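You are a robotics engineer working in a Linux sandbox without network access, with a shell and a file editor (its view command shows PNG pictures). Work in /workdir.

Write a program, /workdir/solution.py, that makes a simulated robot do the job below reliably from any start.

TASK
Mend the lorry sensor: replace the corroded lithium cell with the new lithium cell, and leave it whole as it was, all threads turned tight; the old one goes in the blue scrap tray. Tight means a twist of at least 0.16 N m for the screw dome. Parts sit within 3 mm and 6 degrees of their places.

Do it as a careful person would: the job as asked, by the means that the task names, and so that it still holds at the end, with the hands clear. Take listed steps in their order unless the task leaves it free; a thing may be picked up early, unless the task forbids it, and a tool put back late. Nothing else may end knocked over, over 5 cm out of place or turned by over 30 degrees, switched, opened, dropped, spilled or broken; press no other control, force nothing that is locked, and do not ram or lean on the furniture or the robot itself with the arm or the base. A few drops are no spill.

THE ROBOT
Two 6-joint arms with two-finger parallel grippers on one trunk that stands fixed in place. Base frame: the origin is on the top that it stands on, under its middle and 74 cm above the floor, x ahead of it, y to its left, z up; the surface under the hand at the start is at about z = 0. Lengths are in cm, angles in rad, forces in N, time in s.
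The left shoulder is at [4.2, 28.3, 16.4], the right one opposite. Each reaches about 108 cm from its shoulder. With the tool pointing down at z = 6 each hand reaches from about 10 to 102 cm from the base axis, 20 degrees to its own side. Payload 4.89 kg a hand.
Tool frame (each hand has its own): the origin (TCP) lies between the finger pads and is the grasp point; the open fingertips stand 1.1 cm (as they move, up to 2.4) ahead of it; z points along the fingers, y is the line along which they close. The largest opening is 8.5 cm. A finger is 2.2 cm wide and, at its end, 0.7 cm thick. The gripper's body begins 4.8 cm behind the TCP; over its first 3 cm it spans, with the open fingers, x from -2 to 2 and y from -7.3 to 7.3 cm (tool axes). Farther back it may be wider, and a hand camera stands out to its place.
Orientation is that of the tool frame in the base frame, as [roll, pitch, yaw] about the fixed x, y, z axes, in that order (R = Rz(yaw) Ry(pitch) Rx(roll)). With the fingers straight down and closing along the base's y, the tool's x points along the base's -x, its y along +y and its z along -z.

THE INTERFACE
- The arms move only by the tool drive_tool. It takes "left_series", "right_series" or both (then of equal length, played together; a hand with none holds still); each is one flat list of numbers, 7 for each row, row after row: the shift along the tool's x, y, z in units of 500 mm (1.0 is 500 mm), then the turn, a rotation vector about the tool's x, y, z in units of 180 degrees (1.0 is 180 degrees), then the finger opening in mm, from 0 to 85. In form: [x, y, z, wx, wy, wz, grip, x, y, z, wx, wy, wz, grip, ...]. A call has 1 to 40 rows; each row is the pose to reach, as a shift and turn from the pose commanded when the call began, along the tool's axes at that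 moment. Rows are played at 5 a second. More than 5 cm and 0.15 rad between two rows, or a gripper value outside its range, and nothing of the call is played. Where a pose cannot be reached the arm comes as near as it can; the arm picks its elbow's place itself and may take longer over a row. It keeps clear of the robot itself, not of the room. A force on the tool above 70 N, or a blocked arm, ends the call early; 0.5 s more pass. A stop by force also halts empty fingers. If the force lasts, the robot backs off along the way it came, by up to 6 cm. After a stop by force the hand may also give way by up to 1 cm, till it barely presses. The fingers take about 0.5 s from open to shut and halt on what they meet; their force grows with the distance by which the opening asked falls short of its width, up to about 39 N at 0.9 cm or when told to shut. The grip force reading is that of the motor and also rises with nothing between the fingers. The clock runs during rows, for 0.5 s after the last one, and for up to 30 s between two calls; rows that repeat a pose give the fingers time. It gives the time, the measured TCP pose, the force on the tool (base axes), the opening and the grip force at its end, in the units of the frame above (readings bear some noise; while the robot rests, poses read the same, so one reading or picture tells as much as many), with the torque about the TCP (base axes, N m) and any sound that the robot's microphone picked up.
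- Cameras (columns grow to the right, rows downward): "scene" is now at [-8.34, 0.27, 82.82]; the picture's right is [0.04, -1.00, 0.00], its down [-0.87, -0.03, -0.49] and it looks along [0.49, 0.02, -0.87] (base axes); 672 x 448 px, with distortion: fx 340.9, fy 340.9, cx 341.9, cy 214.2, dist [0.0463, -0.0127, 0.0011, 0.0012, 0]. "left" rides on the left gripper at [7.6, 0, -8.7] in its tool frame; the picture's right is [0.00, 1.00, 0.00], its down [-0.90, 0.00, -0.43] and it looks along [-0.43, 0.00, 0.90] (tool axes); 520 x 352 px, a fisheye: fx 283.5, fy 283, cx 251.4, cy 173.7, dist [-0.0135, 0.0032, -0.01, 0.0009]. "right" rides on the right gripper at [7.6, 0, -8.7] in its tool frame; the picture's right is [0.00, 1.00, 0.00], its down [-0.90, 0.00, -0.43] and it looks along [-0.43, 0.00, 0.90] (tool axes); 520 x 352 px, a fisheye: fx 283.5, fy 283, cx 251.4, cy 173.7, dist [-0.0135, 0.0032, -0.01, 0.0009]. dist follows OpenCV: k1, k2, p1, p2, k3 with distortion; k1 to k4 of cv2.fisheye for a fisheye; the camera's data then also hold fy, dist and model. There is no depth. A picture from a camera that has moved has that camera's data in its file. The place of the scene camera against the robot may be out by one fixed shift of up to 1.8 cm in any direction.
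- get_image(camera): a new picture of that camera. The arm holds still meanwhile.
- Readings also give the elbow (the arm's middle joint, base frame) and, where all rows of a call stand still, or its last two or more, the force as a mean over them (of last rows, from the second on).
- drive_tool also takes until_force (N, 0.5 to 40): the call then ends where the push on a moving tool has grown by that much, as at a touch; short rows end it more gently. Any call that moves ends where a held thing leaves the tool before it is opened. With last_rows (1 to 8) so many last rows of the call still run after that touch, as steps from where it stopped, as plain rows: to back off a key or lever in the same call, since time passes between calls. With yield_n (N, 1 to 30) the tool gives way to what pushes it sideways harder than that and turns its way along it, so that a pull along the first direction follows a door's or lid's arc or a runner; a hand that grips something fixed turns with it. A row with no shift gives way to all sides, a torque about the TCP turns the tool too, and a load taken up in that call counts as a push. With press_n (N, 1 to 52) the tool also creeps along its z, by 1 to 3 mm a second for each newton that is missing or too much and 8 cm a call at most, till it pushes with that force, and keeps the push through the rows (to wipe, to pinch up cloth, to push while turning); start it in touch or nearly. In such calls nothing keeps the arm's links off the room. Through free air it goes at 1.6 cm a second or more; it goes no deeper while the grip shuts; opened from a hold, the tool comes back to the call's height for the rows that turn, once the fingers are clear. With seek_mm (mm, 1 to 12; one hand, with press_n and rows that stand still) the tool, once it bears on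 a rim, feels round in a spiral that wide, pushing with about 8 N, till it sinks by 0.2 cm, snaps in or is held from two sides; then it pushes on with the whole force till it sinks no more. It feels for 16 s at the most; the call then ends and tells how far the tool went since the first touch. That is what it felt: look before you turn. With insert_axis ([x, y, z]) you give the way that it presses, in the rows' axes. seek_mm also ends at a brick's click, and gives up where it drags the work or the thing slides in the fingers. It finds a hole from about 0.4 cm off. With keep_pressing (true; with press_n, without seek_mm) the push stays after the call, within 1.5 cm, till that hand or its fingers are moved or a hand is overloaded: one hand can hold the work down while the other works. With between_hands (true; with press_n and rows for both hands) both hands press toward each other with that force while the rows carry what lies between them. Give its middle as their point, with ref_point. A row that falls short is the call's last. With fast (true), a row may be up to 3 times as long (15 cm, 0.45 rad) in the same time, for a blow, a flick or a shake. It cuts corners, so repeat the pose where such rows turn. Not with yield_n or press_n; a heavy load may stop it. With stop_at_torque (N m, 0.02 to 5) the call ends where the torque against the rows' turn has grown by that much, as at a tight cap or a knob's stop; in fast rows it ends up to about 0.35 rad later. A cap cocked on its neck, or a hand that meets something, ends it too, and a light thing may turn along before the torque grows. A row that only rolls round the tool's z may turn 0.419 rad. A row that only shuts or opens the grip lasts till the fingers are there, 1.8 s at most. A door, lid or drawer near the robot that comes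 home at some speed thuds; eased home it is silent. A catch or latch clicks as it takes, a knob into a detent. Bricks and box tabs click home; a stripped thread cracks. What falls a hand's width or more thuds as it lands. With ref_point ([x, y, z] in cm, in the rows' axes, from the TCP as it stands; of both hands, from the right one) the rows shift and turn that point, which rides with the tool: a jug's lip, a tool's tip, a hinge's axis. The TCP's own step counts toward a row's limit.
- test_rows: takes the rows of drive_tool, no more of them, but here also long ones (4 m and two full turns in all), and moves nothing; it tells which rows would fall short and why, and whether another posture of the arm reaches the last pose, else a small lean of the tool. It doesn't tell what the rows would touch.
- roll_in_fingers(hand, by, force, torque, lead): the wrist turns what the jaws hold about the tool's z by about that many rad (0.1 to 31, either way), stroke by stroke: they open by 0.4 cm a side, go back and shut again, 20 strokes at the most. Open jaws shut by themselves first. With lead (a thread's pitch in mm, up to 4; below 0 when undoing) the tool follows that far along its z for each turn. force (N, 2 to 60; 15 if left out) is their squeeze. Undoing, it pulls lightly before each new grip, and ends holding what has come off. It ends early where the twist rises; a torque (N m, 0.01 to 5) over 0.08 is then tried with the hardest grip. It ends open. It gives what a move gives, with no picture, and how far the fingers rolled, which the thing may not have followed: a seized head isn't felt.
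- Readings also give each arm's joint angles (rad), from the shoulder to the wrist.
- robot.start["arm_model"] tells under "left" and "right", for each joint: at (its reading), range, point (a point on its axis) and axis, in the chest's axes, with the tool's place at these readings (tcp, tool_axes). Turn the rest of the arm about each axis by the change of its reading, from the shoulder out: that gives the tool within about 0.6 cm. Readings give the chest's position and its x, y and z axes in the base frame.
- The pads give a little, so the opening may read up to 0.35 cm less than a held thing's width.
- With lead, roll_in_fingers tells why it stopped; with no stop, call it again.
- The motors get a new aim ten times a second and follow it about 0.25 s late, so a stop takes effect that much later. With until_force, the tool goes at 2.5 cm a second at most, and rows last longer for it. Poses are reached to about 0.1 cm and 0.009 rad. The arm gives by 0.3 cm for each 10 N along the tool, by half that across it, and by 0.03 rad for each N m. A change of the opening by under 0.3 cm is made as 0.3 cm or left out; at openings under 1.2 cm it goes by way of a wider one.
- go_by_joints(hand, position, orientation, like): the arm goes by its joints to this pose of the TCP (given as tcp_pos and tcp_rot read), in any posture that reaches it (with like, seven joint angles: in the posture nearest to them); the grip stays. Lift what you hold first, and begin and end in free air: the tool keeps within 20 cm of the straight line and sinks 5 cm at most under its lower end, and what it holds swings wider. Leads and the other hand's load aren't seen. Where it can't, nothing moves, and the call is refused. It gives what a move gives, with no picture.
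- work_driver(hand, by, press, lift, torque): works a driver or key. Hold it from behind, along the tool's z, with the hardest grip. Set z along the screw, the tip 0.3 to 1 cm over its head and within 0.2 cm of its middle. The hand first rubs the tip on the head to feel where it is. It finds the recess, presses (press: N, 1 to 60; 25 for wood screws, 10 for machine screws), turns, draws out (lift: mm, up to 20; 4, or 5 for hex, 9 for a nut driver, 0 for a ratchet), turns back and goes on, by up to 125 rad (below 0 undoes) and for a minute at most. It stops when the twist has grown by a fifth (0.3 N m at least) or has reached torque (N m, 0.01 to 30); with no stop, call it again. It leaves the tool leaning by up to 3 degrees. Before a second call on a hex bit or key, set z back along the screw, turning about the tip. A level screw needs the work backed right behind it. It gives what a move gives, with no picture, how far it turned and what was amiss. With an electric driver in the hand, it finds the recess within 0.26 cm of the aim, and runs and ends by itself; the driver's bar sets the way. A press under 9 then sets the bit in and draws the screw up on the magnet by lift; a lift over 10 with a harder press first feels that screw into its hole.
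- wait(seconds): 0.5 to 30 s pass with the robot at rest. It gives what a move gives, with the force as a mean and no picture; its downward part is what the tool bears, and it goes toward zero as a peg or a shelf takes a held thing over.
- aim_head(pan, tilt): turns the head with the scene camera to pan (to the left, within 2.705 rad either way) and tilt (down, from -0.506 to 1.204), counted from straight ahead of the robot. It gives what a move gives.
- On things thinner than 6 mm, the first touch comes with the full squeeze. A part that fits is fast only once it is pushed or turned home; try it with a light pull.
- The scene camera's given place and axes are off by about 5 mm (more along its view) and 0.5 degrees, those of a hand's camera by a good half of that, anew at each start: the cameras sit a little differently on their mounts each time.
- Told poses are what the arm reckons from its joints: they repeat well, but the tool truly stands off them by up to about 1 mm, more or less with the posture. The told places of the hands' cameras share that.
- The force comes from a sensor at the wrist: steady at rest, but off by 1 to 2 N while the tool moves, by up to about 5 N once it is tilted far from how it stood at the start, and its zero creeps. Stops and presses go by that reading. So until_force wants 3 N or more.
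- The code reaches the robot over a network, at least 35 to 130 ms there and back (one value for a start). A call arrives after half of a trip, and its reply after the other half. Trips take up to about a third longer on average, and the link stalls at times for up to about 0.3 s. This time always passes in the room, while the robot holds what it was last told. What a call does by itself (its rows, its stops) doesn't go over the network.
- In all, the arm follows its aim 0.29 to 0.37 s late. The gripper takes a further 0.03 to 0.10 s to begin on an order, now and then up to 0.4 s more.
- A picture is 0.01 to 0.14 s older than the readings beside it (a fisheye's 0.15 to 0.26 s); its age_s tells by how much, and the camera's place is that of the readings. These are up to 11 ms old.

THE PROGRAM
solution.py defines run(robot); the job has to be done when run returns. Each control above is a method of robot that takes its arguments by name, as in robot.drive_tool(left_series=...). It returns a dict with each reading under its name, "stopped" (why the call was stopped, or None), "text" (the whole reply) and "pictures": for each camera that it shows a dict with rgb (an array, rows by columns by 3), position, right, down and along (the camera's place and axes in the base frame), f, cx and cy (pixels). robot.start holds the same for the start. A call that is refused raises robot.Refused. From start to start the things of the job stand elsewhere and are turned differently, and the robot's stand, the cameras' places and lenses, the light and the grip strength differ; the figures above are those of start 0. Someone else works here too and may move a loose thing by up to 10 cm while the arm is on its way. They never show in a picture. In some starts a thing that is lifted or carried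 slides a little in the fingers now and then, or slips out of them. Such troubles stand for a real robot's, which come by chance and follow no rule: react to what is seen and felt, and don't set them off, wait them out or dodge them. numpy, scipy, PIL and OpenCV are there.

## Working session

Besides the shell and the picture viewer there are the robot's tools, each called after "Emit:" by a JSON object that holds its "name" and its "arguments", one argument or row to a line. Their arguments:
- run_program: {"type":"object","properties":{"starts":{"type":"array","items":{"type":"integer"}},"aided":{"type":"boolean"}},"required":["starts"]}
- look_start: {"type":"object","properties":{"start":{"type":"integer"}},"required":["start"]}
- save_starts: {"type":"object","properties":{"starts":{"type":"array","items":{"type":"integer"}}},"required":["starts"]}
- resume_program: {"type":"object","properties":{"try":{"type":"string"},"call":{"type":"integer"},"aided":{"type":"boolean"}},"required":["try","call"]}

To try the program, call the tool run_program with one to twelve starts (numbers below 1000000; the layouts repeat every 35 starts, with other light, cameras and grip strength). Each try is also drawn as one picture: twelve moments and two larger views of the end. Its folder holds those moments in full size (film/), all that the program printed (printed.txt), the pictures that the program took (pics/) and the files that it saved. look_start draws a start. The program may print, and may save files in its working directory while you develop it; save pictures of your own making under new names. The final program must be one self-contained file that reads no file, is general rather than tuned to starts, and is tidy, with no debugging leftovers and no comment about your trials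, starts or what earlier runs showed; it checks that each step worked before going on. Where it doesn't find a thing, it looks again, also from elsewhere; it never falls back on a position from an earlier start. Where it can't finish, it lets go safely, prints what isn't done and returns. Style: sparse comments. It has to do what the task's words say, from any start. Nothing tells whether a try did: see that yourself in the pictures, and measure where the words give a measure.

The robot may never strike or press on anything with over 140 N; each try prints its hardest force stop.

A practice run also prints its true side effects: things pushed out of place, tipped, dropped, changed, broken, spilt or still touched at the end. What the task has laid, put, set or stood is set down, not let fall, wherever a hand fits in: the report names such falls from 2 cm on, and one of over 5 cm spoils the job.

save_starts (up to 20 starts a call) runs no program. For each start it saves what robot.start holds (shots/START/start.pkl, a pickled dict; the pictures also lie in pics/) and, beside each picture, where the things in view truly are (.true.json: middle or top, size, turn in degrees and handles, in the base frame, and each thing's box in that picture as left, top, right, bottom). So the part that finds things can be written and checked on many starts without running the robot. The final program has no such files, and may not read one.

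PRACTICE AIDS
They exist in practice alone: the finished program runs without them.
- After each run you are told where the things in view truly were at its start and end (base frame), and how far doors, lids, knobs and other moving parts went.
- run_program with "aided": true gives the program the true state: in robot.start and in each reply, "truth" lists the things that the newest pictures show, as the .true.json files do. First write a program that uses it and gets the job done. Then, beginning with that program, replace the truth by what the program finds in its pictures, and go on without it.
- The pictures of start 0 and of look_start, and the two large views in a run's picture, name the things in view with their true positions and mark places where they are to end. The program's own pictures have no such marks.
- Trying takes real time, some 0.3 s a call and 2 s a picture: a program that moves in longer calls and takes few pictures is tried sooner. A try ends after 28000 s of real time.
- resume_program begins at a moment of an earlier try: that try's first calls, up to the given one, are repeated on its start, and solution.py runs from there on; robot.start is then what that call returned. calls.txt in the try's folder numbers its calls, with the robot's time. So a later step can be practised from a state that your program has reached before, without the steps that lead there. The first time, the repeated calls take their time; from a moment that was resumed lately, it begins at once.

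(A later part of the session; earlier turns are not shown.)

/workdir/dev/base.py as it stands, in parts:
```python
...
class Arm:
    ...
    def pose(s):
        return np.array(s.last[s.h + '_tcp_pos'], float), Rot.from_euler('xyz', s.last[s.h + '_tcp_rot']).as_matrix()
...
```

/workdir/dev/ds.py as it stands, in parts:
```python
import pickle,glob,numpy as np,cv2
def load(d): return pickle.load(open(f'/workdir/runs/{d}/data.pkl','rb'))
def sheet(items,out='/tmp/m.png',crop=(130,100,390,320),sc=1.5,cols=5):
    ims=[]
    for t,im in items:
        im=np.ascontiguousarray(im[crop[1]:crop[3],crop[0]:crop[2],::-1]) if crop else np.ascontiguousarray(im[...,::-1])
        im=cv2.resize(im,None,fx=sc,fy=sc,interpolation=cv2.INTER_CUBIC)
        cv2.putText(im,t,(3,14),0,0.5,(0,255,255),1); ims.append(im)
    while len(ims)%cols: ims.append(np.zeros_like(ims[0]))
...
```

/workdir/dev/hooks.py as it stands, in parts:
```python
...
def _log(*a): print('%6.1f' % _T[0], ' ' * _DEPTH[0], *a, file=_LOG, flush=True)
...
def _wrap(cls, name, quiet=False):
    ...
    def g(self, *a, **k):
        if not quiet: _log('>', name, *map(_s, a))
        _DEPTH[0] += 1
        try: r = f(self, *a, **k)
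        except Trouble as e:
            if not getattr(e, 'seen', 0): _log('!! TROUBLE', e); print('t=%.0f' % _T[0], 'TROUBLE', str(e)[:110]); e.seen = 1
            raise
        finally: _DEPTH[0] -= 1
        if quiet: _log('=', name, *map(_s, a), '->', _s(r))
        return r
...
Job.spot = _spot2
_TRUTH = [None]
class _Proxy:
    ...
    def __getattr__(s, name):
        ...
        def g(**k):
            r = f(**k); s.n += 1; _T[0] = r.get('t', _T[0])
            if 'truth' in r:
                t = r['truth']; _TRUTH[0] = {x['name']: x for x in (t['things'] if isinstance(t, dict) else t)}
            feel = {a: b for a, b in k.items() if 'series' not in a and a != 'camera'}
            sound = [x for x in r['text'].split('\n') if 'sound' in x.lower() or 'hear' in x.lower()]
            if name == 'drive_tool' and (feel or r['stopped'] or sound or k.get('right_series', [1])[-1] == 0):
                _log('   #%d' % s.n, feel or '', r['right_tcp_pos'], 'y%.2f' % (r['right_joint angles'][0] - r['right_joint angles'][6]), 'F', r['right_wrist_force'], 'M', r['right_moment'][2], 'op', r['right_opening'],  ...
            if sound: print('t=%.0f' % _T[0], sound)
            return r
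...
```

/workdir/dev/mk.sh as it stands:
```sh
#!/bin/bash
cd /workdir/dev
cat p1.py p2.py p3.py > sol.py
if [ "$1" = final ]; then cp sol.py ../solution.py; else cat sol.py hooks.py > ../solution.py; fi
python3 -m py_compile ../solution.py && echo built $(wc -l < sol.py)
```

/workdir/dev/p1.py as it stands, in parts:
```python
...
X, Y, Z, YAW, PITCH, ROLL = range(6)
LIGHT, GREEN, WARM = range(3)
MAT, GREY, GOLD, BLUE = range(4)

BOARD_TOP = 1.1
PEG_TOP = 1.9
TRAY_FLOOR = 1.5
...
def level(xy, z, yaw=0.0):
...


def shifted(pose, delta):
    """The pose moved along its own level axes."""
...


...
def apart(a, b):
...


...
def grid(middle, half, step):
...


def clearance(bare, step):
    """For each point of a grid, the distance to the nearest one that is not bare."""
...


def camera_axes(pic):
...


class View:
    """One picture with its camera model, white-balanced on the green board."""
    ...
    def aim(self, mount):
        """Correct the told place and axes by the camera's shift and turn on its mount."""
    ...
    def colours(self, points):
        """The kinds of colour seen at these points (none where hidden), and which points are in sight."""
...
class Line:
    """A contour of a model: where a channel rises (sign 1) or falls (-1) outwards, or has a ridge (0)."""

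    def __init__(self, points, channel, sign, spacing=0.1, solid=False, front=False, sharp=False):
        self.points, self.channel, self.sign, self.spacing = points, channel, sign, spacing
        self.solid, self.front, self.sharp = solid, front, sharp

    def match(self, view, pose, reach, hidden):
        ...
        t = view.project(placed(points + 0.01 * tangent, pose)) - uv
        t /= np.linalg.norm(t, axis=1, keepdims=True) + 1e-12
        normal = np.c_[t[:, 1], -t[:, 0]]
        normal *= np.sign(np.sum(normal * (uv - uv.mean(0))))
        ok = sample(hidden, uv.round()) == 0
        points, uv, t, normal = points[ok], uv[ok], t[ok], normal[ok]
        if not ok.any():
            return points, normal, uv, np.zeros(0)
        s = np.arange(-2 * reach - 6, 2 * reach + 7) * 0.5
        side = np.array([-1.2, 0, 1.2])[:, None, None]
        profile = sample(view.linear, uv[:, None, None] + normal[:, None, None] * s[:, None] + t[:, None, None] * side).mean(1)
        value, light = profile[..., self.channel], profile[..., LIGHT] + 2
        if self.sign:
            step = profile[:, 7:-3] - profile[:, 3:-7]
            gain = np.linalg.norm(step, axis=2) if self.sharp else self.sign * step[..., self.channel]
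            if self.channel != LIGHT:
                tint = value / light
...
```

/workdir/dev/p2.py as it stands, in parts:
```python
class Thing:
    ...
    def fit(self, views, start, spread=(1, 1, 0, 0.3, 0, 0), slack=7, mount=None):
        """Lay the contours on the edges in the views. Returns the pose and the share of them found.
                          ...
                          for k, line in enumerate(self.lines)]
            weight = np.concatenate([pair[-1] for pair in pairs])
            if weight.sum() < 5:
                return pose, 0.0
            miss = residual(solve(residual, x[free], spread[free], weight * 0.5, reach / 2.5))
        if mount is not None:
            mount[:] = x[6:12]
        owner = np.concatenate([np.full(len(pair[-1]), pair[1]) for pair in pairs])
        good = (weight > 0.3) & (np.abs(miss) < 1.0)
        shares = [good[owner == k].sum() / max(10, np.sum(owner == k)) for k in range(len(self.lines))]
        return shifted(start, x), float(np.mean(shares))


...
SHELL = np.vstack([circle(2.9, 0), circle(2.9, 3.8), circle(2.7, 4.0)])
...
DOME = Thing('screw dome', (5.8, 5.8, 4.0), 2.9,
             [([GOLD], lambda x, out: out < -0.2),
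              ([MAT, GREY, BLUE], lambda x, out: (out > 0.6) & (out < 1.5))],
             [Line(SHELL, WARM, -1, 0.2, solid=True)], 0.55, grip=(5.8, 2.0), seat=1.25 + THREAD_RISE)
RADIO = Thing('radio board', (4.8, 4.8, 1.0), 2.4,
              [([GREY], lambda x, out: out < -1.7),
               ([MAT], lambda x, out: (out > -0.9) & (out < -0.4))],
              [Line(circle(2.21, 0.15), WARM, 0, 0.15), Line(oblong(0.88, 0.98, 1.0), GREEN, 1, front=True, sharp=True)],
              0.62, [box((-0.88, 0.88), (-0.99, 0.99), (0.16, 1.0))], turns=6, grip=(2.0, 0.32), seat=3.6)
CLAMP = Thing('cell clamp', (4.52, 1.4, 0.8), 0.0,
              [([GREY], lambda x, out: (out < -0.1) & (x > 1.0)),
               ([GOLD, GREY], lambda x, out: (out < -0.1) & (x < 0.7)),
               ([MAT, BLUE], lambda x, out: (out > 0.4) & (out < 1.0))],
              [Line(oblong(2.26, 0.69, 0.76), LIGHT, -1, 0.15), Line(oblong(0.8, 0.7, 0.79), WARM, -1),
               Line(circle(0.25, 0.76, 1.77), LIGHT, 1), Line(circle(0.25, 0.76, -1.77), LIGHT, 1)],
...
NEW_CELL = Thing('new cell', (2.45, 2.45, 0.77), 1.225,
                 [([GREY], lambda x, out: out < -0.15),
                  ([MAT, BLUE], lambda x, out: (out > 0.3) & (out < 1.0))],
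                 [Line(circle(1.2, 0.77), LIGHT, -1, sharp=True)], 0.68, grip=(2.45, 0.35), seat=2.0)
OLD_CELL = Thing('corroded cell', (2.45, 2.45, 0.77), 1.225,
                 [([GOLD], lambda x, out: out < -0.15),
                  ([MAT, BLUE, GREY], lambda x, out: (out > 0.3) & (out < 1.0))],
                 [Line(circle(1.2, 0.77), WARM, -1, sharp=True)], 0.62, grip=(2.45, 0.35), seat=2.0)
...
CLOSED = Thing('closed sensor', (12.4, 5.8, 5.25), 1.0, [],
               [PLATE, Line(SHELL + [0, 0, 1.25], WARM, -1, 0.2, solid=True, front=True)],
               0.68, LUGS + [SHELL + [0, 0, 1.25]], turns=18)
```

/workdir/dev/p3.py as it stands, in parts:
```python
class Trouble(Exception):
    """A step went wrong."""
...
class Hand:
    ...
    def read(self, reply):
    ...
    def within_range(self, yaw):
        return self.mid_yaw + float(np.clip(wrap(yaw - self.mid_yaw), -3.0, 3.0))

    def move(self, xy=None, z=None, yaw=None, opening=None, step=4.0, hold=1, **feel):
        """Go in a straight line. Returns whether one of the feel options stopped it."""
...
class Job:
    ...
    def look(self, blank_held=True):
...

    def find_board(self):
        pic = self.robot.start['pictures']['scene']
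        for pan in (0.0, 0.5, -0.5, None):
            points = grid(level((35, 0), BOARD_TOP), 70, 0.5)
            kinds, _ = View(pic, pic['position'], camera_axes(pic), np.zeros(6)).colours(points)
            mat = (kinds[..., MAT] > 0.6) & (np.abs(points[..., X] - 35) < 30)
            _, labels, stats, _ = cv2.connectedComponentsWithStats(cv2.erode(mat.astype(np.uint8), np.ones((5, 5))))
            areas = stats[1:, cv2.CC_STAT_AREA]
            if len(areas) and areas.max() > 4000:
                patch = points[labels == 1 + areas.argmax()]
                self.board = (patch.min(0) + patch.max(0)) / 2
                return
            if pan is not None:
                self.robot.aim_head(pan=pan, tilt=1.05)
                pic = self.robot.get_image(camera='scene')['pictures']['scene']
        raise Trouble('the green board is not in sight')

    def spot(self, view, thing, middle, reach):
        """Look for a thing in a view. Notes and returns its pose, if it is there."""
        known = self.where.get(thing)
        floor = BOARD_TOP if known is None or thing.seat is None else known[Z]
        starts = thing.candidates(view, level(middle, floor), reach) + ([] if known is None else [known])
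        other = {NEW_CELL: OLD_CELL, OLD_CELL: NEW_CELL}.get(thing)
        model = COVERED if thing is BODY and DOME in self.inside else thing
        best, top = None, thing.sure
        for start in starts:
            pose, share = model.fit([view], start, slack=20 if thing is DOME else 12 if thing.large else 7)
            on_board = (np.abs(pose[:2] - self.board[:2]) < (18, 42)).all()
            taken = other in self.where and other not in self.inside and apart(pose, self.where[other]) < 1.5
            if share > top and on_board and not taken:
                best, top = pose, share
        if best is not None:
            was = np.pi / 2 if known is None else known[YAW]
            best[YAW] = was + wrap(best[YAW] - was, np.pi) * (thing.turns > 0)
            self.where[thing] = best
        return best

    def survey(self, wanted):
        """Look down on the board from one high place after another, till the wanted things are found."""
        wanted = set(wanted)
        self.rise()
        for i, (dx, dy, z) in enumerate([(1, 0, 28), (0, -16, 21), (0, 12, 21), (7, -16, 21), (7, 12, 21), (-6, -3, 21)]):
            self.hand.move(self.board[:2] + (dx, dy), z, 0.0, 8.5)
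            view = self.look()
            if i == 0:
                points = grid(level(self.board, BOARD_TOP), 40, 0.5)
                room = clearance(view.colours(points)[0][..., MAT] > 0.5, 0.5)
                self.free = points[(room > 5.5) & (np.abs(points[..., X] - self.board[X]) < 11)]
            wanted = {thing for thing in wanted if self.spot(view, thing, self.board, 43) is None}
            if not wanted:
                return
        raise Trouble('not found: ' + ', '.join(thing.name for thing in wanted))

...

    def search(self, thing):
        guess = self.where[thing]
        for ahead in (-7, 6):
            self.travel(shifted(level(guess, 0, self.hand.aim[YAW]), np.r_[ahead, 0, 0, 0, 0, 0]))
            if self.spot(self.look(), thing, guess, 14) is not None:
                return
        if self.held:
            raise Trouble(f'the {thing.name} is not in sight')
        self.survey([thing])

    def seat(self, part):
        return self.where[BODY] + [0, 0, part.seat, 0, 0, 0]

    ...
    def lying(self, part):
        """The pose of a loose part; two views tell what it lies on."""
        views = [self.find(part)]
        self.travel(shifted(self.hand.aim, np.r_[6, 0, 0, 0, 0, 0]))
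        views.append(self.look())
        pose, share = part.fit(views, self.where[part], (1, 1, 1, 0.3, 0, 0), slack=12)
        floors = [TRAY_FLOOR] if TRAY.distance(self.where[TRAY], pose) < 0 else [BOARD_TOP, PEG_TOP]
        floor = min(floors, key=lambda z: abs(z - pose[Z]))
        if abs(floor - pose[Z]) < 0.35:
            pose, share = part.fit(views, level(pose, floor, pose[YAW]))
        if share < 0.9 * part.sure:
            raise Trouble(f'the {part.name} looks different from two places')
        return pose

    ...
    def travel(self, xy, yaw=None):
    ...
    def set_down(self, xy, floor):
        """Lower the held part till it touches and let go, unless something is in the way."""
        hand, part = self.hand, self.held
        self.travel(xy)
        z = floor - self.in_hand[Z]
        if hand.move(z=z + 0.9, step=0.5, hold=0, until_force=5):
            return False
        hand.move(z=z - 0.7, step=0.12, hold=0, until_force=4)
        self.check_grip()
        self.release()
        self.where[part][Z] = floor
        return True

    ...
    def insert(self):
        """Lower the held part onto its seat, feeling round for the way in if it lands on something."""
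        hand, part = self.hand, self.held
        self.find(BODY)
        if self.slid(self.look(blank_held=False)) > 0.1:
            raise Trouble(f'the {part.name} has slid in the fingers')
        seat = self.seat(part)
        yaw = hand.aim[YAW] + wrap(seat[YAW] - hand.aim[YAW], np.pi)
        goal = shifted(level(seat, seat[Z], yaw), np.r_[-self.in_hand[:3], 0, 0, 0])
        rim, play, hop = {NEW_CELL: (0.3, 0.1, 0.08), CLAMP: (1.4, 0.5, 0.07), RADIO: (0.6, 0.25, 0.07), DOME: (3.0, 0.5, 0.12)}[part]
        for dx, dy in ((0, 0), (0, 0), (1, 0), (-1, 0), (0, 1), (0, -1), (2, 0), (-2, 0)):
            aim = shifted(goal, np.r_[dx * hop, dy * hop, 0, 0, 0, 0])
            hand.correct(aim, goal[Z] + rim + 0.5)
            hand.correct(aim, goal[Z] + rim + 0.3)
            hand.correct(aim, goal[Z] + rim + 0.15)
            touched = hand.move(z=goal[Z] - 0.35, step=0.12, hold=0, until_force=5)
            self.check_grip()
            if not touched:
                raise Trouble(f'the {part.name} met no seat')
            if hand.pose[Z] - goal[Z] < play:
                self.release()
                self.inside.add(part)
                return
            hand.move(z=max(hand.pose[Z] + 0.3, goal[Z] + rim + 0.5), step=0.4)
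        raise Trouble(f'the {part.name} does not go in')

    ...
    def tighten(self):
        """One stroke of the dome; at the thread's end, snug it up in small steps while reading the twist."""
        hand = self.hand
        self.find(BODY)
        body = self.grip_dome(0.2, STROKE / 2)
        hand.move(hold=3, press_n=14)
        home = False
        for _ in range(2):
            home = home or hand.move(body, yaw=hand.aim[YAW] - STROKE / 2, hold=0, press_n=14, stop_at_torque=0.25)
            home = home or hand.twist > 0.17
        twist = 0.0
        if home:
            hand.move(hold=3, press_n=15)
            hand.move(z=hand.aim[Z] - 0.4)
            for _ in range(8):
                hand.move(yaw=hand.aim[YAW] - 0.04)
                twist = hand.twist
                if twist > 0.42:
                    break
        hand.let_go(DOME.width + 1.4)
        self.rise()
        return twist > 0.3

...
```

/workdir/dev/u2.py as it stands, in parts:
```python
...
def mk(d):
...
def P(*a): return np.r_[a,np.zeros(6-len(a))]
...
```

```bash
cd /workdir/dev && cat > ed.py <<'E'
def sub(f,a,b,n=1):
    s=open(f).read(); assert s.count(a)==n,(a,s.count(a))
    open(f,'w').write(s.replace(a,b))
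def between(f,a,b,new):
    s=open(f).read(); i=s.index(a); j=s.index(b,i); open(f,'w').write(s[:i]+new+s[j:])
E
python3 - <<'E'
from ed import *
f='p3.py'
sub('p1.py',"BOARD_TOP = 1.1\n","LEFT_SHOULDER = (4.2, 28.3)\nEASY_REACH = (34, -5)\nBOARD_HALF = np.array([16.5, 40])\nBOARD_TOP = 1.1\n")
sub(f,"-3.0, 3.0))","-2.9, 2.9))")
between(f,"    def find_board(self):","    def spot(",'''    def place_board(self, view):
        """Note where the green board lies, by its far edge, and where it is bare. Returns whether it is in the view."""
        points = grid(level((35, 0), BOARD_TOP), 70, 0.5)
        mat = (view.colours(points)[0][..., MAT] > 0.5) & (np.abs(points[..., X] - 35) < 30)
        room = clearance(mat, 0.5)
        _, labels, stats, _ = cv2.connectedComponentsWithStats((room > 1).astype(np.uint8))
        areas = stats[1:, cv2.CC_STAT_AREA]
        if not len(areas) or areas.max() < 4000:
            return False
        board = labels == 1 + areas.argmax()
        low, high = points[board].min(0), points[board].max(0)
        self.board = np.array([high[X] + 1 - BOARD_HALF[X], (low[Y] + high[Y]) / 2])
        in_reach = np.linalg.norm(points[..., :2] - LEFT_SHOULDER, axis=-1) > 27
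        self.free = points[board & in_reach & (room > 5.5)]
        return True

    def find_board(self):
        pic = self.robot.start['pictures']['scene']
        for pan in (0.0, 0.5, -0.5, None):
            if self.place_board(View(pic, pic['position'], camera_axes(pic), np.zeros(6))):
                return
            if pan is not None:
                self.robot.aim_head(pan=pan, tilt=1.05)
                pic = self.robot.get_image(camera='scene')['pictures']['scene']
        raise Trouble('the green board is not in sight')

''')
sub(f,"(np.abs(pose[:2] - self.board[:2]) < (18, 42)).all()","(np.abs(pose[:2] - self.board) < BOARD_HALF + (0, 2)).all()")
sub(f,'''            self.hand.move(self.board[:2] + (dx, dy), z, 0.0, 8.5)
            view = self.look()
            if i == 0:
                points = grid(level(self.board, BOARD_TOP), 40, 0.5)
                room = clearance(view.colours(points)[0][..., MAT] > 0.5, 0.5)
                self.free = points[(room > 5.5) & (np.abs(points[..., X] - self.board[X]) < 11)]
''','''            self.hand.move(self.board + (dx, dy), z, 0.0, 8.5)
            view = self.look()
            if i == 0 and not self.place_board(view):
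                raise Trouble('the green board is not under the hand')
''')
between(f,"    def search(self, thing):","    def seat(self",'''    def step_aside(self, ways):
        """Shift the hand for another view, by that of the ways (in its own axes) which leads to easier reach."""
        places = [shifted(self.hand.aim, np.r_[way, 0, 0, 0, 0]) for way in ways]
        self.travel(min(places, key=lambda place: apart(place, EASY_REACH)))

    def search(self, thing):
        for ways in ([(0, 6), (0, -6)], [(7, 0), (-7, 0)]):
            self.step_aside(ways)
            if self.spot(self.look(), thing, self.where[thing], 14) is not None:
                return
        if self.held:
            raise Trouble(f'the {thing.name} is not in sight')
        self.survey([thing])

''')
sub(f,"        self.travel(shifted(self.hand.aim, np.r_[6, 0, 0, 0, 0, 0]))\n","        self.step_aside([(6, 0), (0, 6), (0, -6)])\n")
sub(f,"hand.move(z=z - 0.7, step=0.12","hand.move(z=z - 1.2, step=0.12")
sub(f,"hand.move(z=goal[Z] - 0.35, step=0.12","hand.move(z=goal[Z] - 0.8, step=0.12")
sub(f,'''            for _ in range(8):
                hand.move(yaw=hand.aim[YAW] - 0.04)''','''            for _ in range(18):
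                hand.move(yaw=hand.aim[YAW] - 0.02)''')
# rough contour
sub('p1.py',"solid=False, front=False, sharp=False):","solid=False, front=False, sharp=False, play=1.0):")
sub('p1.py',"self.solid, self.front, self.sharp = solid, front, sharp","self.solid, self.front, self.sharp, self.play = solid, front, sharp, play")
sub('p1.py',"        s = np.arange(-2 * reach - 6","        reach = max(reach, 2 * self.play)\n        s = np.arange(-2 * reach - 6")
sub('p2.py',"good = (weight > 0.3) & (np.abs(miss) < 1.0)","good = (weight > 0.3) & (np.abs(miss) < np.array([line.play for line in self.lines])[owner])")
sub('p2.py',"[Line(SHELL, WARM, -1, 0.2, solid=True)]","[Line(SHELL, WARM, -1, 0.2, solid=True, play=2)]")
sub('p2.py',"solid=True, front=True)],\n               0.68","solid=True, front=True, play=2)],\n               0.68")
sub('hooks.py',"_log('!! TROUBLE', e);","_log('!! TROUBLE', e, self.hand.pose[:4] if hasattr(self, 'hand') else '', _TXT[0][:300] if 'short' in str(e) else '');")
sub('hooks.py',"_TRUTH = [None]","_TRUTH = [None]; _TXT = ['']")
sub('hooks.py',"r = f(**k); s.n += 1;","r = f(**k); s.n += 1; _TXT[0] = r['text'];")
E
./mk.sh; cat > u3.py <<'E'
# offline: seat fits present/absent, over all runs
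from u2 import *
import glob,os,collections
runs=[os.path.basename(r) for p in sys.argv[1:] for r in sorted(glob.glob(f'/workdir/runs/{p}*')) if os.path.exists(r+'/data.pkl')]
import re
res=collections.defaultdict(list)
name={t.name:t for t in (DOME,RADIO,CLAMP,NEW_CELL,OLD_CELL)}
for r in runs:
    D=ds.load(r)
    for l in open(f'/workdir/runs/{r}/log.txt'):
        m=re.search(r'fit (.*) \[view(\d+)\] \[(.*)\] -> \[(.*)\] ([\d.]+)',l)
        if not m or m[1] not in name: continue
        d=D[int(m[2])]; st=P(*map(float,m[3].split())); t=name[m[1]]
        if d['op']<t.width+0.5: kind='held'
        else: kind='seat'
        v=mk(d)
        p,sh=t.fit([v],st,*([(1,.1,0,.02,0,0)] if kind=='held' else []))
        res[t.name,kind].append((sh,r[-3:],m[2]))
        if kind=='seat':
            for o in name.values():
                if o is not t:
                    res[o.name,'absent, top is '+t.name].append((o.fit([v],st+[0,0,o.seat-t.seat,0,0,0])[1],r[-3:],m[2]))
for k in sorted(res):
    a=sorted(res[k]); 
    print(k,len(a),'min',['%.2f %s/%s'%x for x in a[:2]] if 'absent' not in k[1] else '','med %.2f'%a[len(a)//2][0],'max %.2f'%a[-1][0])
E
python3 u3.py 017
```

```text
built 931
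('cell clamp', 'absent, top is new cell') 11 min  med 0.24 max 0.29
('cell clamp', 'absent, top is radio board') 23 min  med 0.25 max 0.43
('cell clamp', 'absent, top is screw dome') 28 min  med 0.08 max 0.22
('cell clamp', 'held') 38 min ['0.47 102/21', '0.52 110/21'] med 0.72 max 0.89
('cell clamp', 'seat') 23 min ['0.66 103/20', '0.67 104/49'] med 0.75 max 0.81
('corroded cell', 'absent, top is cell clamp') 23 min  med 0.48 max 0.61
('corroded cell', 'absent, top is new cell') 11 min  med 0.87 max 0.89
('corroded cell', 'absent, top is radio board') 23 min  med 0.23 max 0.35
('corroded cell', 'absent, top is screw dome') 28 min  med 0.15 max 0.17
('corroded cell', 'held') 22 min ['0.69 101/26', '0.69 102/26'] med 0.85 max 0.95
('new cell', 'absent, top is cell clamp') 23 min  med 0.48 max 0.67
('new cell', 'absent, top is radio board') 23 min  med 0.29 max 0.52
('new cell', 'absent, top is screw dome') 28 min  med 0.24 max 0.48
('new cell', 'held') 22 min ['0.68 103/34', '0.74 100/35'] med 0.87 max 0.96
('new cell', 'seat') 11 min ['0.89 105/37', '0.89 108/84'] med 0.91 max 0.97
('radio board', 'absent, top is cell clamp') 23 min  med 0.09 max 0.20
('radio board', 'absent, top is new cell') 11 min  med 0.08 max 0.10
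('radio board', 'absent, top is screw dome') 28 min  med 0.12 max 0.19
('radio board', 'held') 34 min ['0.79 111/24', '0.80 105/48'] med 0.97 max 1.00
('radio board', 'seat') 23 min ['0.77 102/15', '0.80 102/49'] med 0.93 max 0.99
('screw dome', 'absent, top is cell clamp') 23 min  med 0.00 max 0.10
('screw dome', 'absent, top is new cell') 11 min  med 0.00 max 0.08
('screw dome', 'absent, top is radio board') 23 min  med 0.00 max 0.12
('screw dome', 'held') 36 min ['0.57 110/54', '0.81 106/54'] med 0.99 max 1.00
('screw dome', 'seat') 28 min ['0.86 108/102', '0.87 106/10'] med 0.94 max 1.00
```

Emit:
{"name": "run_program", "arguments": {
  "starts": [112,113,114,116,117,118,119,120,121,122,123,124]
}}

```text
start 112: the program ran to its end; ended at 441 s after 307 calls; force stops 0; side effects: none; picture: runs/020_start112/film.png
truly, at the start (base frame, cm): lorry sensor body middle [26.4, 1.7, 3.2], turned -91.0 degrees; new lithium cell middle [37.0, -3.6, 2.3], turned -89.0 degrees; screw dome middle [26.4, 1.7, 4.4], turned -91.0 degrees; blue scrap tray top [29.2, -14.7, 1.5], turned -89.0 degrees; lorry sensor leaflet middle [59.5, 16.1, 13.3], turned -89.0 degrees; green parts board middle [30.8, 11.3, 1.0], turned -89.0 degrees; scrap tray middle [29.2, -14.7, 2.3], turned -89.0 degrees
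truly, at the end (base frame, cm): lorry sensor body middle [26.4, 1.7, 3.2], turned -88.0 degrees; new lithium cell middle [26.4, 1.6, 3.5], turned -87.0 degrees; screw dome middle [26.4, 1.7, 4.4], turned 69.0 degrees; corroded lithium cell middle [29.2, -14.6, 1.9], turned -90.0 degrees; blue scrap tray top [29.2, -14.7, 1.5], turned -89.0 degrees; scrap tray middle [29.2, -14.7, 2.3], turned -89.0 degrees; green parts board middle [30.8, 11.3, 1.0], turned -89.0 degrees; lorry sensor leaflet middle [59.5, 16.1, 13.3], turned -89.0 degrees
The sensor is mended and the corroded cell is in the tray.
t=441 pics 69

start 113: the program ran to its end; ended at 447 s after 302 calls; force stops 0; side effects: none; picture: runs/020_start113/film.png
truly, at the start (base frame, cm): lorry sensor body middle [40.1, 11.3, 3.2], turned -90.0 degrees; new lithium cell middle [37.0, -4.1, 2.3], turned -90.0 degrees; screw dome middle [40.1, 11.3, 4.4], turned -90.0 degrees; blue scrap tray top [29.1, -15.1, 1.5], turned -90.0 degrees; lorry sensor leaflet middle [59.8, 9.0, 13.3], turned -90.0 degrees; scrap tray middle [29.1, -15.1, 2.3], turned -90.0 degrees
truly, at the end (base frame, cm): lorry sensor body middle [40.2, 11.4, 3.2], turned -86.0 degrees; new lithium cell middle [40.2, 11.5, 3.5], turned -86.0 degrees; screw dome middle [40.2, 11.4, 4.4], turned 73.0 degrees; corroded lithium cell middle [29.1, -15.2, 1.9], turned -90.0 degrees; blue scrap tray top [29.1, -15.1, 1.5], turned -90.0 degrees; scrap tray middle [29.1, -15.1, 2.3], turned -90.0 degrees; green parts board middle [30.9, 10.9, 1.0], turned -90.0 degrees; lorry sensor leaflet middle [59.8, 9.0, 13.3], turned -90.0 degrees
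t=433 TROUBLE the arm fell short of its aim
The sensor is mended and the corroded cell is in the tray.
t=447 pics 66

start 114: the program ran to its end; ended at 460 s after 295 calls; force stops 0; side effects: none; picture: runs/020_start114/film.png
truly, at the start (base frame, cm): lorry sensor body middle [40.2, 8.1, 3.2], turned -74.0 degrees; new lithium cell middle [37.2, -3.8, 2.3], turned -90.0 degrees; screw dome middle [40.2, 8.1, 4.4], turned -74.0 degrees; blue scrap tray top [29.3, -14.8, 1.5], turned -90.0 degrees; lorry sensor leaflet middle [59.3, 9.3, 13.3], turned -90.0 degrees; scrap tray middle [29.3, -14.8, 2.3], turned -90.0 degrees; green parts board middle [31.1, 11.2, 1.0], turned -90.0 degrees
truly, at the end (base frame, cm): lorry sensor body middle [40.4, 8.2, 3.2], turned -72.0 degrees; new lithium cell middle [40.4, 8.2, 3.5], turned -72.0 degrees; screw dome middle [40.4, 8.2, 4.4], turned 74.0 degrees; corroded lithium cell middle [29.3, -14.8, 1.9], turned -74.0 degrees; blue scrap tray top [29.3, -14.8, 1.5], turned -90.0 degrees; scrap tray middle [29.3, -14.8, 2.3], turned -90.0 degrees; green parts board middle [31.2, 11.2, 1.0], turned -90.0 degrees; lorry sensor leaflet middle [59.3, 9.3, 13.3], turned -90.0 degrees
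t=433 TROUBLE the arm fell short of its aim
The sensor is mended and the corroded cell is in the tray.
t=460 pics 64

start 116: the program ran to its end; ended at 469 s after 295 calls; force stops 0; side effects: none; picture: runs/020_start116/film.png
truly, at the start (base frame, cm): lorry sensor body middle [25.2, 2.2, 3.2], turned -49.0 degrees; new lithium cell middle [37.5, -3.1, 2.3], turned -91.0 degrees; screw dome middle [25.2, 2.2, 4.4], turned -49.0 degrees; blue scrap tray top [29.2, -13.9, 1.5], turned -91.0 degrees; lorry sensor leaflet middle [59.8, 9.0, 13.3], turned -90.0 degrees; green parts board middle [31.8, 12.1, 1.0], turned -91.0 degrees
truly, at the end (base frame, cm): lorry sensor body middle [25.2, 2.5, 3.2], turned -46.0 degrees; new lithium cell middle [25.1, 2.5, 3.5], turned -47.0 degrees; screw dome middle [25.2, 2.5, 4.4], turned 97.0 degrees; corroded lithium cell middle [29.1, -13.9, 1.9], turned -48.0 degrees; blue scrap tray top [29.2, -13.8, 1.5], turned -91.0 degrees; scrap tray middle [29.2, -13.8, 2.3], turned -91.0 degrees; green parts board middle [31.8, 12.1, 1.0], turned -91.0 degrees; lorry sensor leaflet middle [59.8, 9.0, 13.3], turned -90.0 degrees
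The sensor is mended and the corroded cell is in the tray.
t=469 pics 63

start 117: the program ran to its end; ended at 479 s after 321 calls; force stops 0; side effects: none; picture: runs/020_start117/film.png
truly, at the start (base frame, cm): lorry sensor body middle [40.4, 8.3, 3.2], turned -95.0 degrees; new lithium cell middle [37.7, -5.0, 2.3], turned -90.0 degrees; screw dome middle [40.4, 8.3, 4.4], turned -95.0 degrees; blue scrap tray top [29.8, -16.1, 1.5], turned -90.0 degrees; lorry sensor leaflet middle [59.8, 9.0, 13.3], turned -90.0 degrees; green parts board middle [31.6, 9.9, 1.0], turned -90.0 degrees; scrap tray middle [29.8, -16.1, 2.3], turned -90.0 degrees
truly, at the end (base frame, cm): lorry sensor body middle [40.5, 8.3, 3.2], turned -92.0 degrees; new lithium cell middle [40.5, 8.3, 3.5], turned -92.0 degrees; screw dome middle [40.5, 8.3, 4.4], turned 60.0 degrees; corroded lithium cell middle [29.8, -16.0, 1.9], turned -94.0 degrees; blue scrap tray top [29.8, -16.1, 1.5], turned -90.0 degrees; scrap tray middle [29.8, -16.1, 2.3], turned -90.0 degrees; green parts board middle [31.6, 9.9, 1.0], turned -90.0 degrees; lorry sensor leaflet middle [59.8, 9.0, 13.3], turned -90.0 degrees
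t=455 TROUBLE the corroded cell could not be measured
The sensor is mended and the corroded cell is in the tray.
t=479 pics 77

start 118: the program ran to its end; ended at 437 s after 291 calls; force stops 0; side effects: none; picture: runs/020_start118/film.png
truly, at the start (base frame, cm): lorry sensor body middle [26.6, 10.4, 3.2], turned -96.0 degrees; new lithium cell middle [39.0, -6.0, 2.3], turned -90.0 degrees; screw dome middle [26.6, 10.4, 4.4], turned -96.0 degrees; blue scrap tray top [29.1, -4.9, 1.5], turned -118.0 degrees; lorry sensor leaflet middle [59.8, 9.0, 13.3], turned -90.0 degrees; scrap tray middle [29.1, -4.9, 2.3], turned -118.0 degrees; green parts board middle [33.0, 9.0, 1.0], turned -90.0 degrees
truly, at the end (base frame, cm): lorry sensor body middle [26.8, 10.6, 3.2], turned -92.0 degrees; new lithium cell middle [26.8, 10.6, 3.5], turned -92.0 degrees; screw dome middle [26.8, 10.6, 4.4], turned 60.0 degrees; corroded lithium cell middle [29.2, -4.8, 1.9], turned -95.0 degrees; blue scrap tray top [29.1, -4.9, 1.5], turned -118.0 degrees; scrap tray middle [29.1, -4.9, 2.3], turned -118.0 degrees; green parts board middle [33.0, 9.0, 1.0], turned -90.0 degrees; lorry sensor leaflet middle [59.8, 9.0, 13.3], turned -90.0 degrees
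t=428 TROUBLE the arm fell short of its aim
The sensor is mended and the corroded cell is in the tray.
t=437 pics 63

start 119: the program ran to its end; ended at 442 s after 284 calls; force stops 0; side effects: none; picture: runs/020_start119/film.png
truly, at the start (base frame, cm): lorry sensor body middle [35.0, 3.2, 3.2], turned -139.0 degrees; new lithium cell middle [37.6, -10.8, 2.3], turned -90.0 degrees; screw dome middle [35.0, 3.2, 4.4], turned -139.0 degrees; blue scrap tray top [29.7, -21.9, 1.5], turned -90.0 degrees; lorry sensor leaflet middle [59.6, 11.2, 13.3], turned -90.0 degrees; scrap tray middle [29.7, -21.9, 2.3], turned -90.0 degrees; green parts board middle [31.6, 4.1, 1.0], turned -90.0 degrees
truly, at the end (base frame, cm): lorry sensor body middle [35.1, 3.3, 3.2], turned -137.0 degrees; new lithium cell middle [35.0, 3.4, 3.5], turned -126.0 degrees; screw dome middle [35.1, 3.3, 4.4], turned -84.0 degrees; corroded lithium cell middle [29.9, -21.9, 1.9], turned -138.0 degrees; blue scrap tray top [29.7, -21.9, 1.5], turned -90.0 degrees; scrap tray middle [29.7, -21.9, 2.3], turned -90.0 degrees; green parts board middle [31.6, 4.2, 1.0], turned -90.0 degrees
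The sensor is mended and the corroded cell is in the tray.
t=442 pics 63

start 120: the program ran to its end; ended at 473 s after 301 calls; force stops 0; side effects: none; picture: runs/020_start120/film.png
truly, at the start (base frame, cm): lorry sensor body middle [37.2, -1.6, 3.2], turned -84.0 degrees; new lithium cell middle [39.0, -11.0, 2.3], turned -90.0 degrees; screw dome middle [37.2, -1.6, 4.4], turned -84.0 degrees; blue scrap tray top [31.0, -22.0, 1.5], turned -90.0 degrees; lorry sensor leaflet middle [59.8, 4.0, 13.3], turned -90.0 degrees; green parts board middle [33.0, 4.0, 1.0], turned -90.0 degrees; scrap tray middle [31.0, -22.0, 2.3], turned -90.0 degrees
truly, at the end (base frame, cm): lorry sensor body middle [37.5, -1.7, 3.2], turned -82.0 degrees; new lithium cell middle [37.5, -1.6, 3.5], turned -83.0 degrees; screw dome middle [37.5, -1.7, 4.4], turned 82.0 degrees; corroded lithium cell middle [32.7, -19.5, 1.9], turned -85.0 degrees; blue scrap tray top [31.0, -22.0, 1.5], turned -90.0 degrees; scrap tray middle [31.0, -22.0, 2.3], turned -90.0 degrees; green parts board middle [33.0, 4.0, 1.0], turned -90.0 degrees; lorry sensor leaflet middle [59.8, 4.0, 13.3], turned -90.0 degrees
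t=246 TROUBLE the new cell looks different from two places
The sensor is mended and the corroded cell is in the tray.
t=473 pics 69

start 121: the program ran to its end; ended at 473 s after 304 calls; force stops 0; side effects: none; picture: runs/020_start121/film.png
truly, at the start (base frame, cm): lorry sensor body middle [24.3, 5.8, 3.2], turned -56.0 degrees; new lithium cell middle [38.1, -8.8, 2.3], turned -89.0 degrees; screw dome middle [24.3, 5.8, 4.4], turned -56.0 degrees; blue scrap tray top [30.3, -19.9, 1.5], turned -89.0 degrees; lorry sensor leaflet middle [59.8, 9.0, 13.3], turned -90.0 degrees; scrap tray middle [30.3, -19.9, 2.3], turned -89.0 degrees
truly, at the end (base frame, cm): lorry sensor body middle [24.2, 6.3, 3.2], turned -54.0 degrees; new lithium cell middle [24.2, 6.4, 3.5], turned -53.0 degrees; screw dome middle [24.2, 6.3, 4.4], turned 114.0 degrees; corroded lithium cell middle [30.3, -19.9, 1.9], turned -55.0 degrees; blue scrap tray top [30.3, -19.9, 1.5], turned -89.0 degrees; scrap tray middle [30.3, -19.9, 2.3], turned -89.0 degrees; green parts board middle [31.9, 6.1, 1.0], turned -89.0 degrees; lorry sensor leaflet middle [59.8, 9.0, 13.3], turned -90.0 degrees
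The sensor is mended and the corroded cell is in the tray.
t=473 pics 68

start 122: the program ran to its end; ended at 459 s after 290 calls; force stops 0; side effects: none; picture: runs/020_start122/film.png
truly, at the start (base frame, cm): lorry sensor body middle [26.7, 2.4, 3.2], turned -70.0 degrees; new lithium cell middle [37.9, -5.3, 2.3], turned -89.0 degrees; screw dome middle [26.7, 2.4, 4.4], turned -70.0 degrees; blue scrap tray top [30.0, -16.3, 1.5], turned -89.0 degrees; lorry sensor leaflet middle [59.8, 9.0, 13.3], turned -90.0 degrees; green parts board middle [31.7, 9.7, 1.0], turned -89.0 degrees; scrap tray middle [30.0, -16.3, 2.3], turned -89.0 degrees
truly, at the end (base frame, cm): lorry sensor body middle [26.5, 2.6, 3.2], turned -67.0 degrees; new lithium cell middle [26.5, 2.6, 3.5], turned -66.0 degrees; screw dome middle [26.5, 2.6, 4.4], turned 77.0 degrees; corroded lithium cell middle [30.0, -16.4, 1.9], turned -69.0 degrees; blue scrap tray top [30.0, -16.3, 1.5], turned -89.0 degrees; scrap tray middle [30.0, -16.3, 2.3], turned -89.0 degrees; green parts board middle [31.7, 9.7, 1.0], turned -89.0 degrees; lorry sensor leaflet middle [59.8, 9.0, 13.3], turned -90.0 degrees
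The sensor is mended and the corroded cell is in the tray.
t=459 pics 63

start 123: the program ran to its end; ended at 471 s after 306 calls; force stops 0; side effects: none; picture: runs/020_start123/film.png
truly, at the start (base frame, cm): lorry sensor body middle [32.7, 11.4, 3.2], turned -130.0 degrees; new lithium cell middle [37.1, -8.8, 2.3], turned -89.0 degrees; screw dome middle [32.7, 11.4, 4.4], turned -130.0 degrees; blue scrap tray top [29.4, -20.0, 1.5], turned -89.0 degrees; lorry sensor leaflet middle [59.6, 10.3, 13.3], turned -90.0 degrees; scrap tray middle [29.4, -20.0, 2.3], turned -89.0 degrees; green parts board middle [30.8, 6.0, 1.0], turned -89.0 degrees
truly, at the end (base frame, cm): lorry sensor body middle [32.9, 11.5, 3.2], turned -127.0 degrees; new lithium cell middle [32.9, 11.5, 3.5], turned -127.0 degrees; screw dome middle [32.9, 11.5, 4.4], turned -66.0 degrees; corroded lithium cell middle [29.3, -20.0, 1.9], turned -129.0 degrees; blue scrap tray top [29.4, -20.0, 1.5], turned -89.0 degrees; scrap tray middle [29.4, -20.0, 2.3], turned -89.0 degrees; green parts board middle [30.9, 6.1, 1.0], turned -89.0 degrees; lorry sensor leaflet middle [59.6, 10.3, 13.3], turned -90.0 degrees
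t=418 TROUBLE the arm fell short of its aim
The sensor is mended and the corroded cell is in the tray.
t=471 pics 66

start 124: the program ran to its end; ended at 448 s after 290 calls; force stops 0; side effects: none; picture: runs/020_start124/film.png
truly, at the start (base frame, cm): lorry sensor body middle [25.3, -4.1, 3.2], turned -112.0 degrees; new lithium cell middle [37.2, -11.0, 2.3], turned -90.0 degrees; screw dome middle [25.3, -4.1, 4.4], turned -112.0 degrees; blue scrap tray top [29.3, -22.0, 1.5], turned -90.0 degrees; lorry sensor leaflet middle [59.9, 11.2, 13.3], turned -91.0 degrees; scrap tray middle [29.3, -22.0, 2.3], turned -90.0 degrees; green parts board middle [31.2, 4.0, 1.0], turned -90.0 degrees
truly, at the end (base frame, cm): lorry sensor body middle [25.7, -4.1, 3.2], turned -110.0 degrees; new lithium cell middle [25.6, -4.2, 3.5], turned -110.0 degrees; screw dome middle [25.7, -4.1, 4.4], turned -60.0 degrees; corroded lithium cell middle [29.3, -22.1, 1.9], turned -111.0 degrees; blue scrap tray top [29.3, -22.0, 1.5], turned -90.0 degrees; scrap tray middle [29.3, -22.0, 2.3], turned -90.0 degrees; green parts board middle [31.2, 4.0, 1.0], turned -90.0 degrees
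The sensor is mended and the corroded cell is in the tray.
t=448 pics 63
```

```bash
cd /workdir/runs && for s in 113 114 118 123; do echo == $s; grep -m1 -B3 "TROUBLE" 020_start$s/log.txt | grep -v shares | cut -c1-520; done; echo == 117; awk '$1>432' 020_start117/log.txt | grep -v shares | cut -c1-130 | head -30; echo == 120; grep -n "tray\|TROUBLE\|fit new" -A1 020_start120/log.txt | grep -v '^--' | cut -c1-140 | head -40
```

```text
== 113
 426.7     fit screw dome [view58,view59] [40.22 11.4   2.35  1.63] -> [40.19 11.42  2.36  1.63] 0.94
 426.7  > scrap
 426.7   > locate corroded cell
 433.4     !! TROUBLE the arm fell short of its aim [ 29.17 -15.25   8.36   1.57] t: 433.4
== 114
 425.9    = spot view58 sensor body [40.25  8.04  1.1   1.84] 12 -> [40.37  8.14  1.1   1.88]
 425.9   = find sensor body -> view58
 432.7   !! TROUBLE the arm fell short of its aim [40.38  8.09  8.5  -1.3 ] t: 432.7
== 118
 422.3     fit screw dome [view58,view59] [26.79 10.58  2.35  1.54] -> [26.77 10.6   2.33  1.54] 0.91
 422.3  > scrap
 422.3   > locate corroded cell
 427.7     !! TROUBLE the arm fell short of its aim [29.2  -4.88  8.49  1.07] t: 427.7
== 123
 412.5      #272  [32.83, 11.41, 6.32] y-0.08 F [-4.4, -5.1, 23.5] M -0.04 op 5.72  
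 413.7      #273  [32.85, 11.43, 6.32] y-0.09 F [-4.2, -5.4, 23.7] M 0.31 op 5.72  
 414.8      #274  [32.86, 11.45, 6.3] y-0.11 F [-3.9, -5.5, 23.3] M 0.5 op 5.76  
 418.2   !! TROUBLE the arm fell short of its aim [32.78 11.4   8.5  -0.12] t: 418.2
== 117
 438.6     fit screw dome [view58,view59] [40.45  8.31  2.35  1.55] -> [40.46  8.34  2.36  1.55] 0.90
 438.6  > scrap
 438.6   > locate corroded cell
 445.4     = spot view60 corroded cell [ 29.84 -16.02   1.5    1.49] 12 -> [37.79 -5.7   1.5   1.49]
 447.2     = spot view61 corroded cell [37.79 -5.7   1.5   1.49] 12 -> None
 447.2     > search corroded cell
 448.6      = spot view62 corroded cell [37.79 -5.7   1.5   1.49] 14 -> [ 29.88 -15.99   1.5    1.49]
 450.3     = spot view63 corroded cell [ 29.88 -15.99   1.5    1.49] 12 -> [37.78 -5.69  1.5   1.49]
 452.1     = spot view64 corroded cell [37.78 -5.69  1.5   1.49] 12 -> None
 452.1     > search corroded cell
 453.6      = spot view65 corroded cell [37.78 -5.69  1.5   1.49] 14 -> [ 29.88 -15.99   1.5    1.49]
 455.2     = spot view66 corroded cell [ 29.88 -15.99   1.5    1.49] 12 -> [37.8  -5.7   1.5   1.49]
 455.2     !! TROUBLE the corroded cell could not be measured [ 29.88 -16.01   8.72   1.57] 
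 455.2  > recover
 455.2  > scrap
 455.2   > locate corroded cell
 457.1     = spot view67 corroded cell [37.8  -5.7   1.5   1.49] 12 -> None
 457.1     > search corroded cell
 458.5      = spot view68 corroded cell [37.8  -5.7   1.5   1.49] 14 -> [ 29.88 -15.99   1.5    1.49]
 460.2     = spot view69 corroded cell [ 29.88 -15.99   1.5    1.49] 12 -> [37.78 -5.66  1.5   1.49]
 462.0     = spot view70 corroded cell [37.78 -5.66  1.5   1.49] 12 -> None
 462.0     > search corroded cell
 463.5      = spot view71 corroded cell [37.78 -5.66  1.5   1.49] 14 -> None
 464.9      = spot view72 corroded cell [37.78 -5.66  1.5   1.49] 14 -> None
 464.9      > survey [corroded cell]
 468.6       = spot view73 corroded cell [31.5 10. ] 43 -> [ 29.97 -15.88   1.5    1.49]
 472.4     = spot view74 corroded cell [ 29.97 -15.88   1.5    1.49] 12 -> [ 29.83 -16.03   1.5    1.49]
 472.4    = find corroded cell -> view74
 473.8      fit corroded cell [view74,view75] [ 29.83 -16.03   1.5    1.49] -> [ 29.84 -15.96   1.35   1.49] 0.83
 473.8      fit corroded cell [view74,view75] [ 29.84 -15.96   1.5    1.49] -> [ 29.84 -16.02   1.5    1.49] 0.75
== 120
1:   6.5  > survey [sensor body,scrap tray,new cell]
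2:   9.4   = spot view0 scrap tray [32.5  7. ] 43 -> [ 30.46 -21.87   1.1    1.58]
3-   9.4       shares 0.78
143: 221.8    = spot view27 scrap tray [ 30.46 -21.87   1.1    1.58] 12 -> [ 31.02 -22.1    1.1    1.56]
144- 221.8        shares 0.67 0.62
146: 223.2    = spot view28 scrap tray [ 31.02 -22.1    1.1    1.56] 12 -> [ 31.02 -22.09   1.1    1.56]
147- 223.2        shares 0.65 0.66
148: 223.2   = find scrap tray -> view28
149- 223.2   > set_down [ 31.02 -22.09   1.1    1.56] 1.50
161: 239.0    = spot view31 scrap tray [ 31.02 -22.09   1.1    1.56] 12 -> [ 31.04 -22.     1.1    1.57]
162- 239.0        shares 0.79 0.80
163: 239.0   = find scrap tray -> view31
164- 239.0  > put_in new cell
171: 245.7      fit new cell [view33,view34] [ 39.03 -10.72   1.1    1.57] -> [ 39.01 -10.98   1.64   1.57] 0.91
172: 245.7      fit new cell [view33,view34] [ 39.01 -10.98   1.9    1.57] -> [ 39.01 -11.01   1.9    1.57] 0.59
173: 245.7    !! TROUBLE the new cell looks different from two places [39.01 -4.66  9.51  1.57] 
174- 245.7  > recover
180: 248.8      fit new cell [view35,view36] [ 39.04 -10.73   1.1    1.57] -> [ 39.   -11.01   1.65   1.57] 0.90
181: 248.8      fit new cell [view35,view36] [ 39.   -11.01   1.9    1.57] -> [ 39.01 -11.05   1.9    1.57] 0.62
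182- 248.8   > pick new cell [ 39.01 -11.05   1.9    1.57]
188: 259.0      fit new cell [view37] [ 39.01 -11.05   1.9    1.57] -> [ 39.01 -11.14   1.9    1.57] 0.91
189- 260.9       #166  [39.03, -11.01, 5.33] y1.57 F [0.5, 0.2, 0.3] M 0.0 op 2.45  
196: 264.5       fit new cell [view39] [37.19 -1.82  5.85  1.68] -> [37.2  -1.82  5.85  1.68] 0.85
197- 264.5    = slid view39 -> 0.01
208: 274.7      fit new cell [view40] [37.29 -1.65  3.1   1.68] -> [37.29 -1.64  3.1   1.68] 0.91
209- 274.7  > put_in cell clamp
359: 471.4    = spot view68 scrap tray [ 31.04 -22.     1.1    1.57] 12 -> [ 31.09 -21.99   1.1    1.57]
360- 471.4        shares 0.78 0.78
361: 471.4   = find scrap tray -> view68
362- 471.4  > recover
```

```bash
cd /workdir/runs && awk '$1>455' 020_start120/log.txt | grep -v shares | cut -c1-130; cd ../dev; cat > u4.py <<'E'
from u2 import *
import glob,os,collections,re
runs=[os.path.basename(r) for p in sys.argv[1:] for r in sorted(glob.glob(f'/workdir/runs/{p}*')) if os.path.exists(r+'/data.pkl')]
res=collections.defaultdict(list)
for r in runs:
    D=ds.load(r); L=open(f'/workdir/runs/{r}/log.txt').read().split('\n')
    pat=r'fit (.*) \[view(\d+),view(\d+)\] \[(.*)\] -> \[(.*)\] ([\d.]+)'
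    for l,l2 in zip(L,L[1:]):
        m,m2=re.search(pat,l),re.search(pat,l2)
        if not(m and m2): continue
        a,b=D[int(m[2])],D[int(m[3])]
        d=(b['pose'][0]-a['pose'][0])@a['pose'][1]
        p,q=np.array(m[5].split(),float),np.array(m2[5].split(),float)
        res[m[1],'fwd' if abs(d[0])>3 else 'side'].append((p[2]-q[2],float(m[6]),float(m2[6])))
for k in sorted(res):
    a=np.array(res[k]); print(k,len(a),'dz %.2f +- %.2f [%.2f %.2f]'%(a[:,0].mean(),a[:,0].std(),a[:,0].min(),a[:,0].max()),'share free min %.2f snapped min %.2f'%(a[:,1].min(),a[:,2].min()))
E
python3 u4.py 017 020
```

```text
 458.3     = spot view63 corroded cell [ 31.02 -22.01   1.5    1.68] 12 -> [ 39.09 -11.85   1.5    1.68]
 460.4     = spot view64 corroded cell [ 39.09 -11.85   1.5    1.68] 12 -> None
 460.4     > search corroded cell
 461.9      = spot view65 corroded cell [ 39.09 -11.85   1.5    1.68] 14 -> [ 32.72 -19.51   1.5    1.68]
 464.7     = spot view66 corroded cell [ 32.72 -19.51   1.5    1.68] 12 -> [ 32.65 -19.52   1.5    1.68]
 464.7    = find corroded cell -> view66
 466.2      fit corroded cell [view66,view67] [ 32.65 -19.52   1.5    1.68] -> [ 32.67 -19.5    1.42   1.68] 0.87
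 466.2      fit corroded cell [view66,view67] [ 32.67 -19.5    1.5    1.68] -> [ 32.63 -19.5    1.5    1.68] 0.85
 471.4    = spot view68 scrap tray [ 31.04 -22.     1.1    1.57] 12 -> [ 31.09 -21.99   1.1    1.57]
 471.4   = find scrap tray -> view68
 471.4  > recover
('cell clamp', 'fwd') 28 dz -0.09 +- 0.05 [-0.20 0.00] share free min 0.64 snapped min 0.64
('cell clamp', 'side') 20 dz -0.11 +- 0.05 [-0.27 -0.03] share free min 0.75 snapped min 0.62
('corroded cell', 'fwd') 43 dz -0.12 +- 0.04 [-0.21 -0.04] share free min 0.75 snapped min 0.63
('corroded cell', 'side') 3 dz -0.15 +- 0.05 [-0.20 -0.08] share free min 0.87 snapped min 0.79
('new cell', 'fwd') 16 dz -0.18 +- 0.06 [-0.26 0.00] share free min 0.76 snapped min 0.59
('new cell', 'side') 8 dz -0.15 +- 0.07 [-0.28 -0.07] share free min 0.79 snapped min 0.69
('radio board', 'fwd') 23 dz -0.13 +- 0.05 [-0.23 -0.04] share free min 0.84 snapped min 0.73
('radio board', 'side') 24 dz -0.11 +- 0.05 [-0.20 -0.02] share free min 0.74 snapped min 0.74
('screw dome', 'fwd') 24 dz -0.06 +- 0.06 [-0.26 0.02] share free min 0.59 snapped min 0.60
('screw dome', 'side') 24 dz -0.06 +- 0.06 [-0.20 0.05] share free min 0.85 snapped min 0.83
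```

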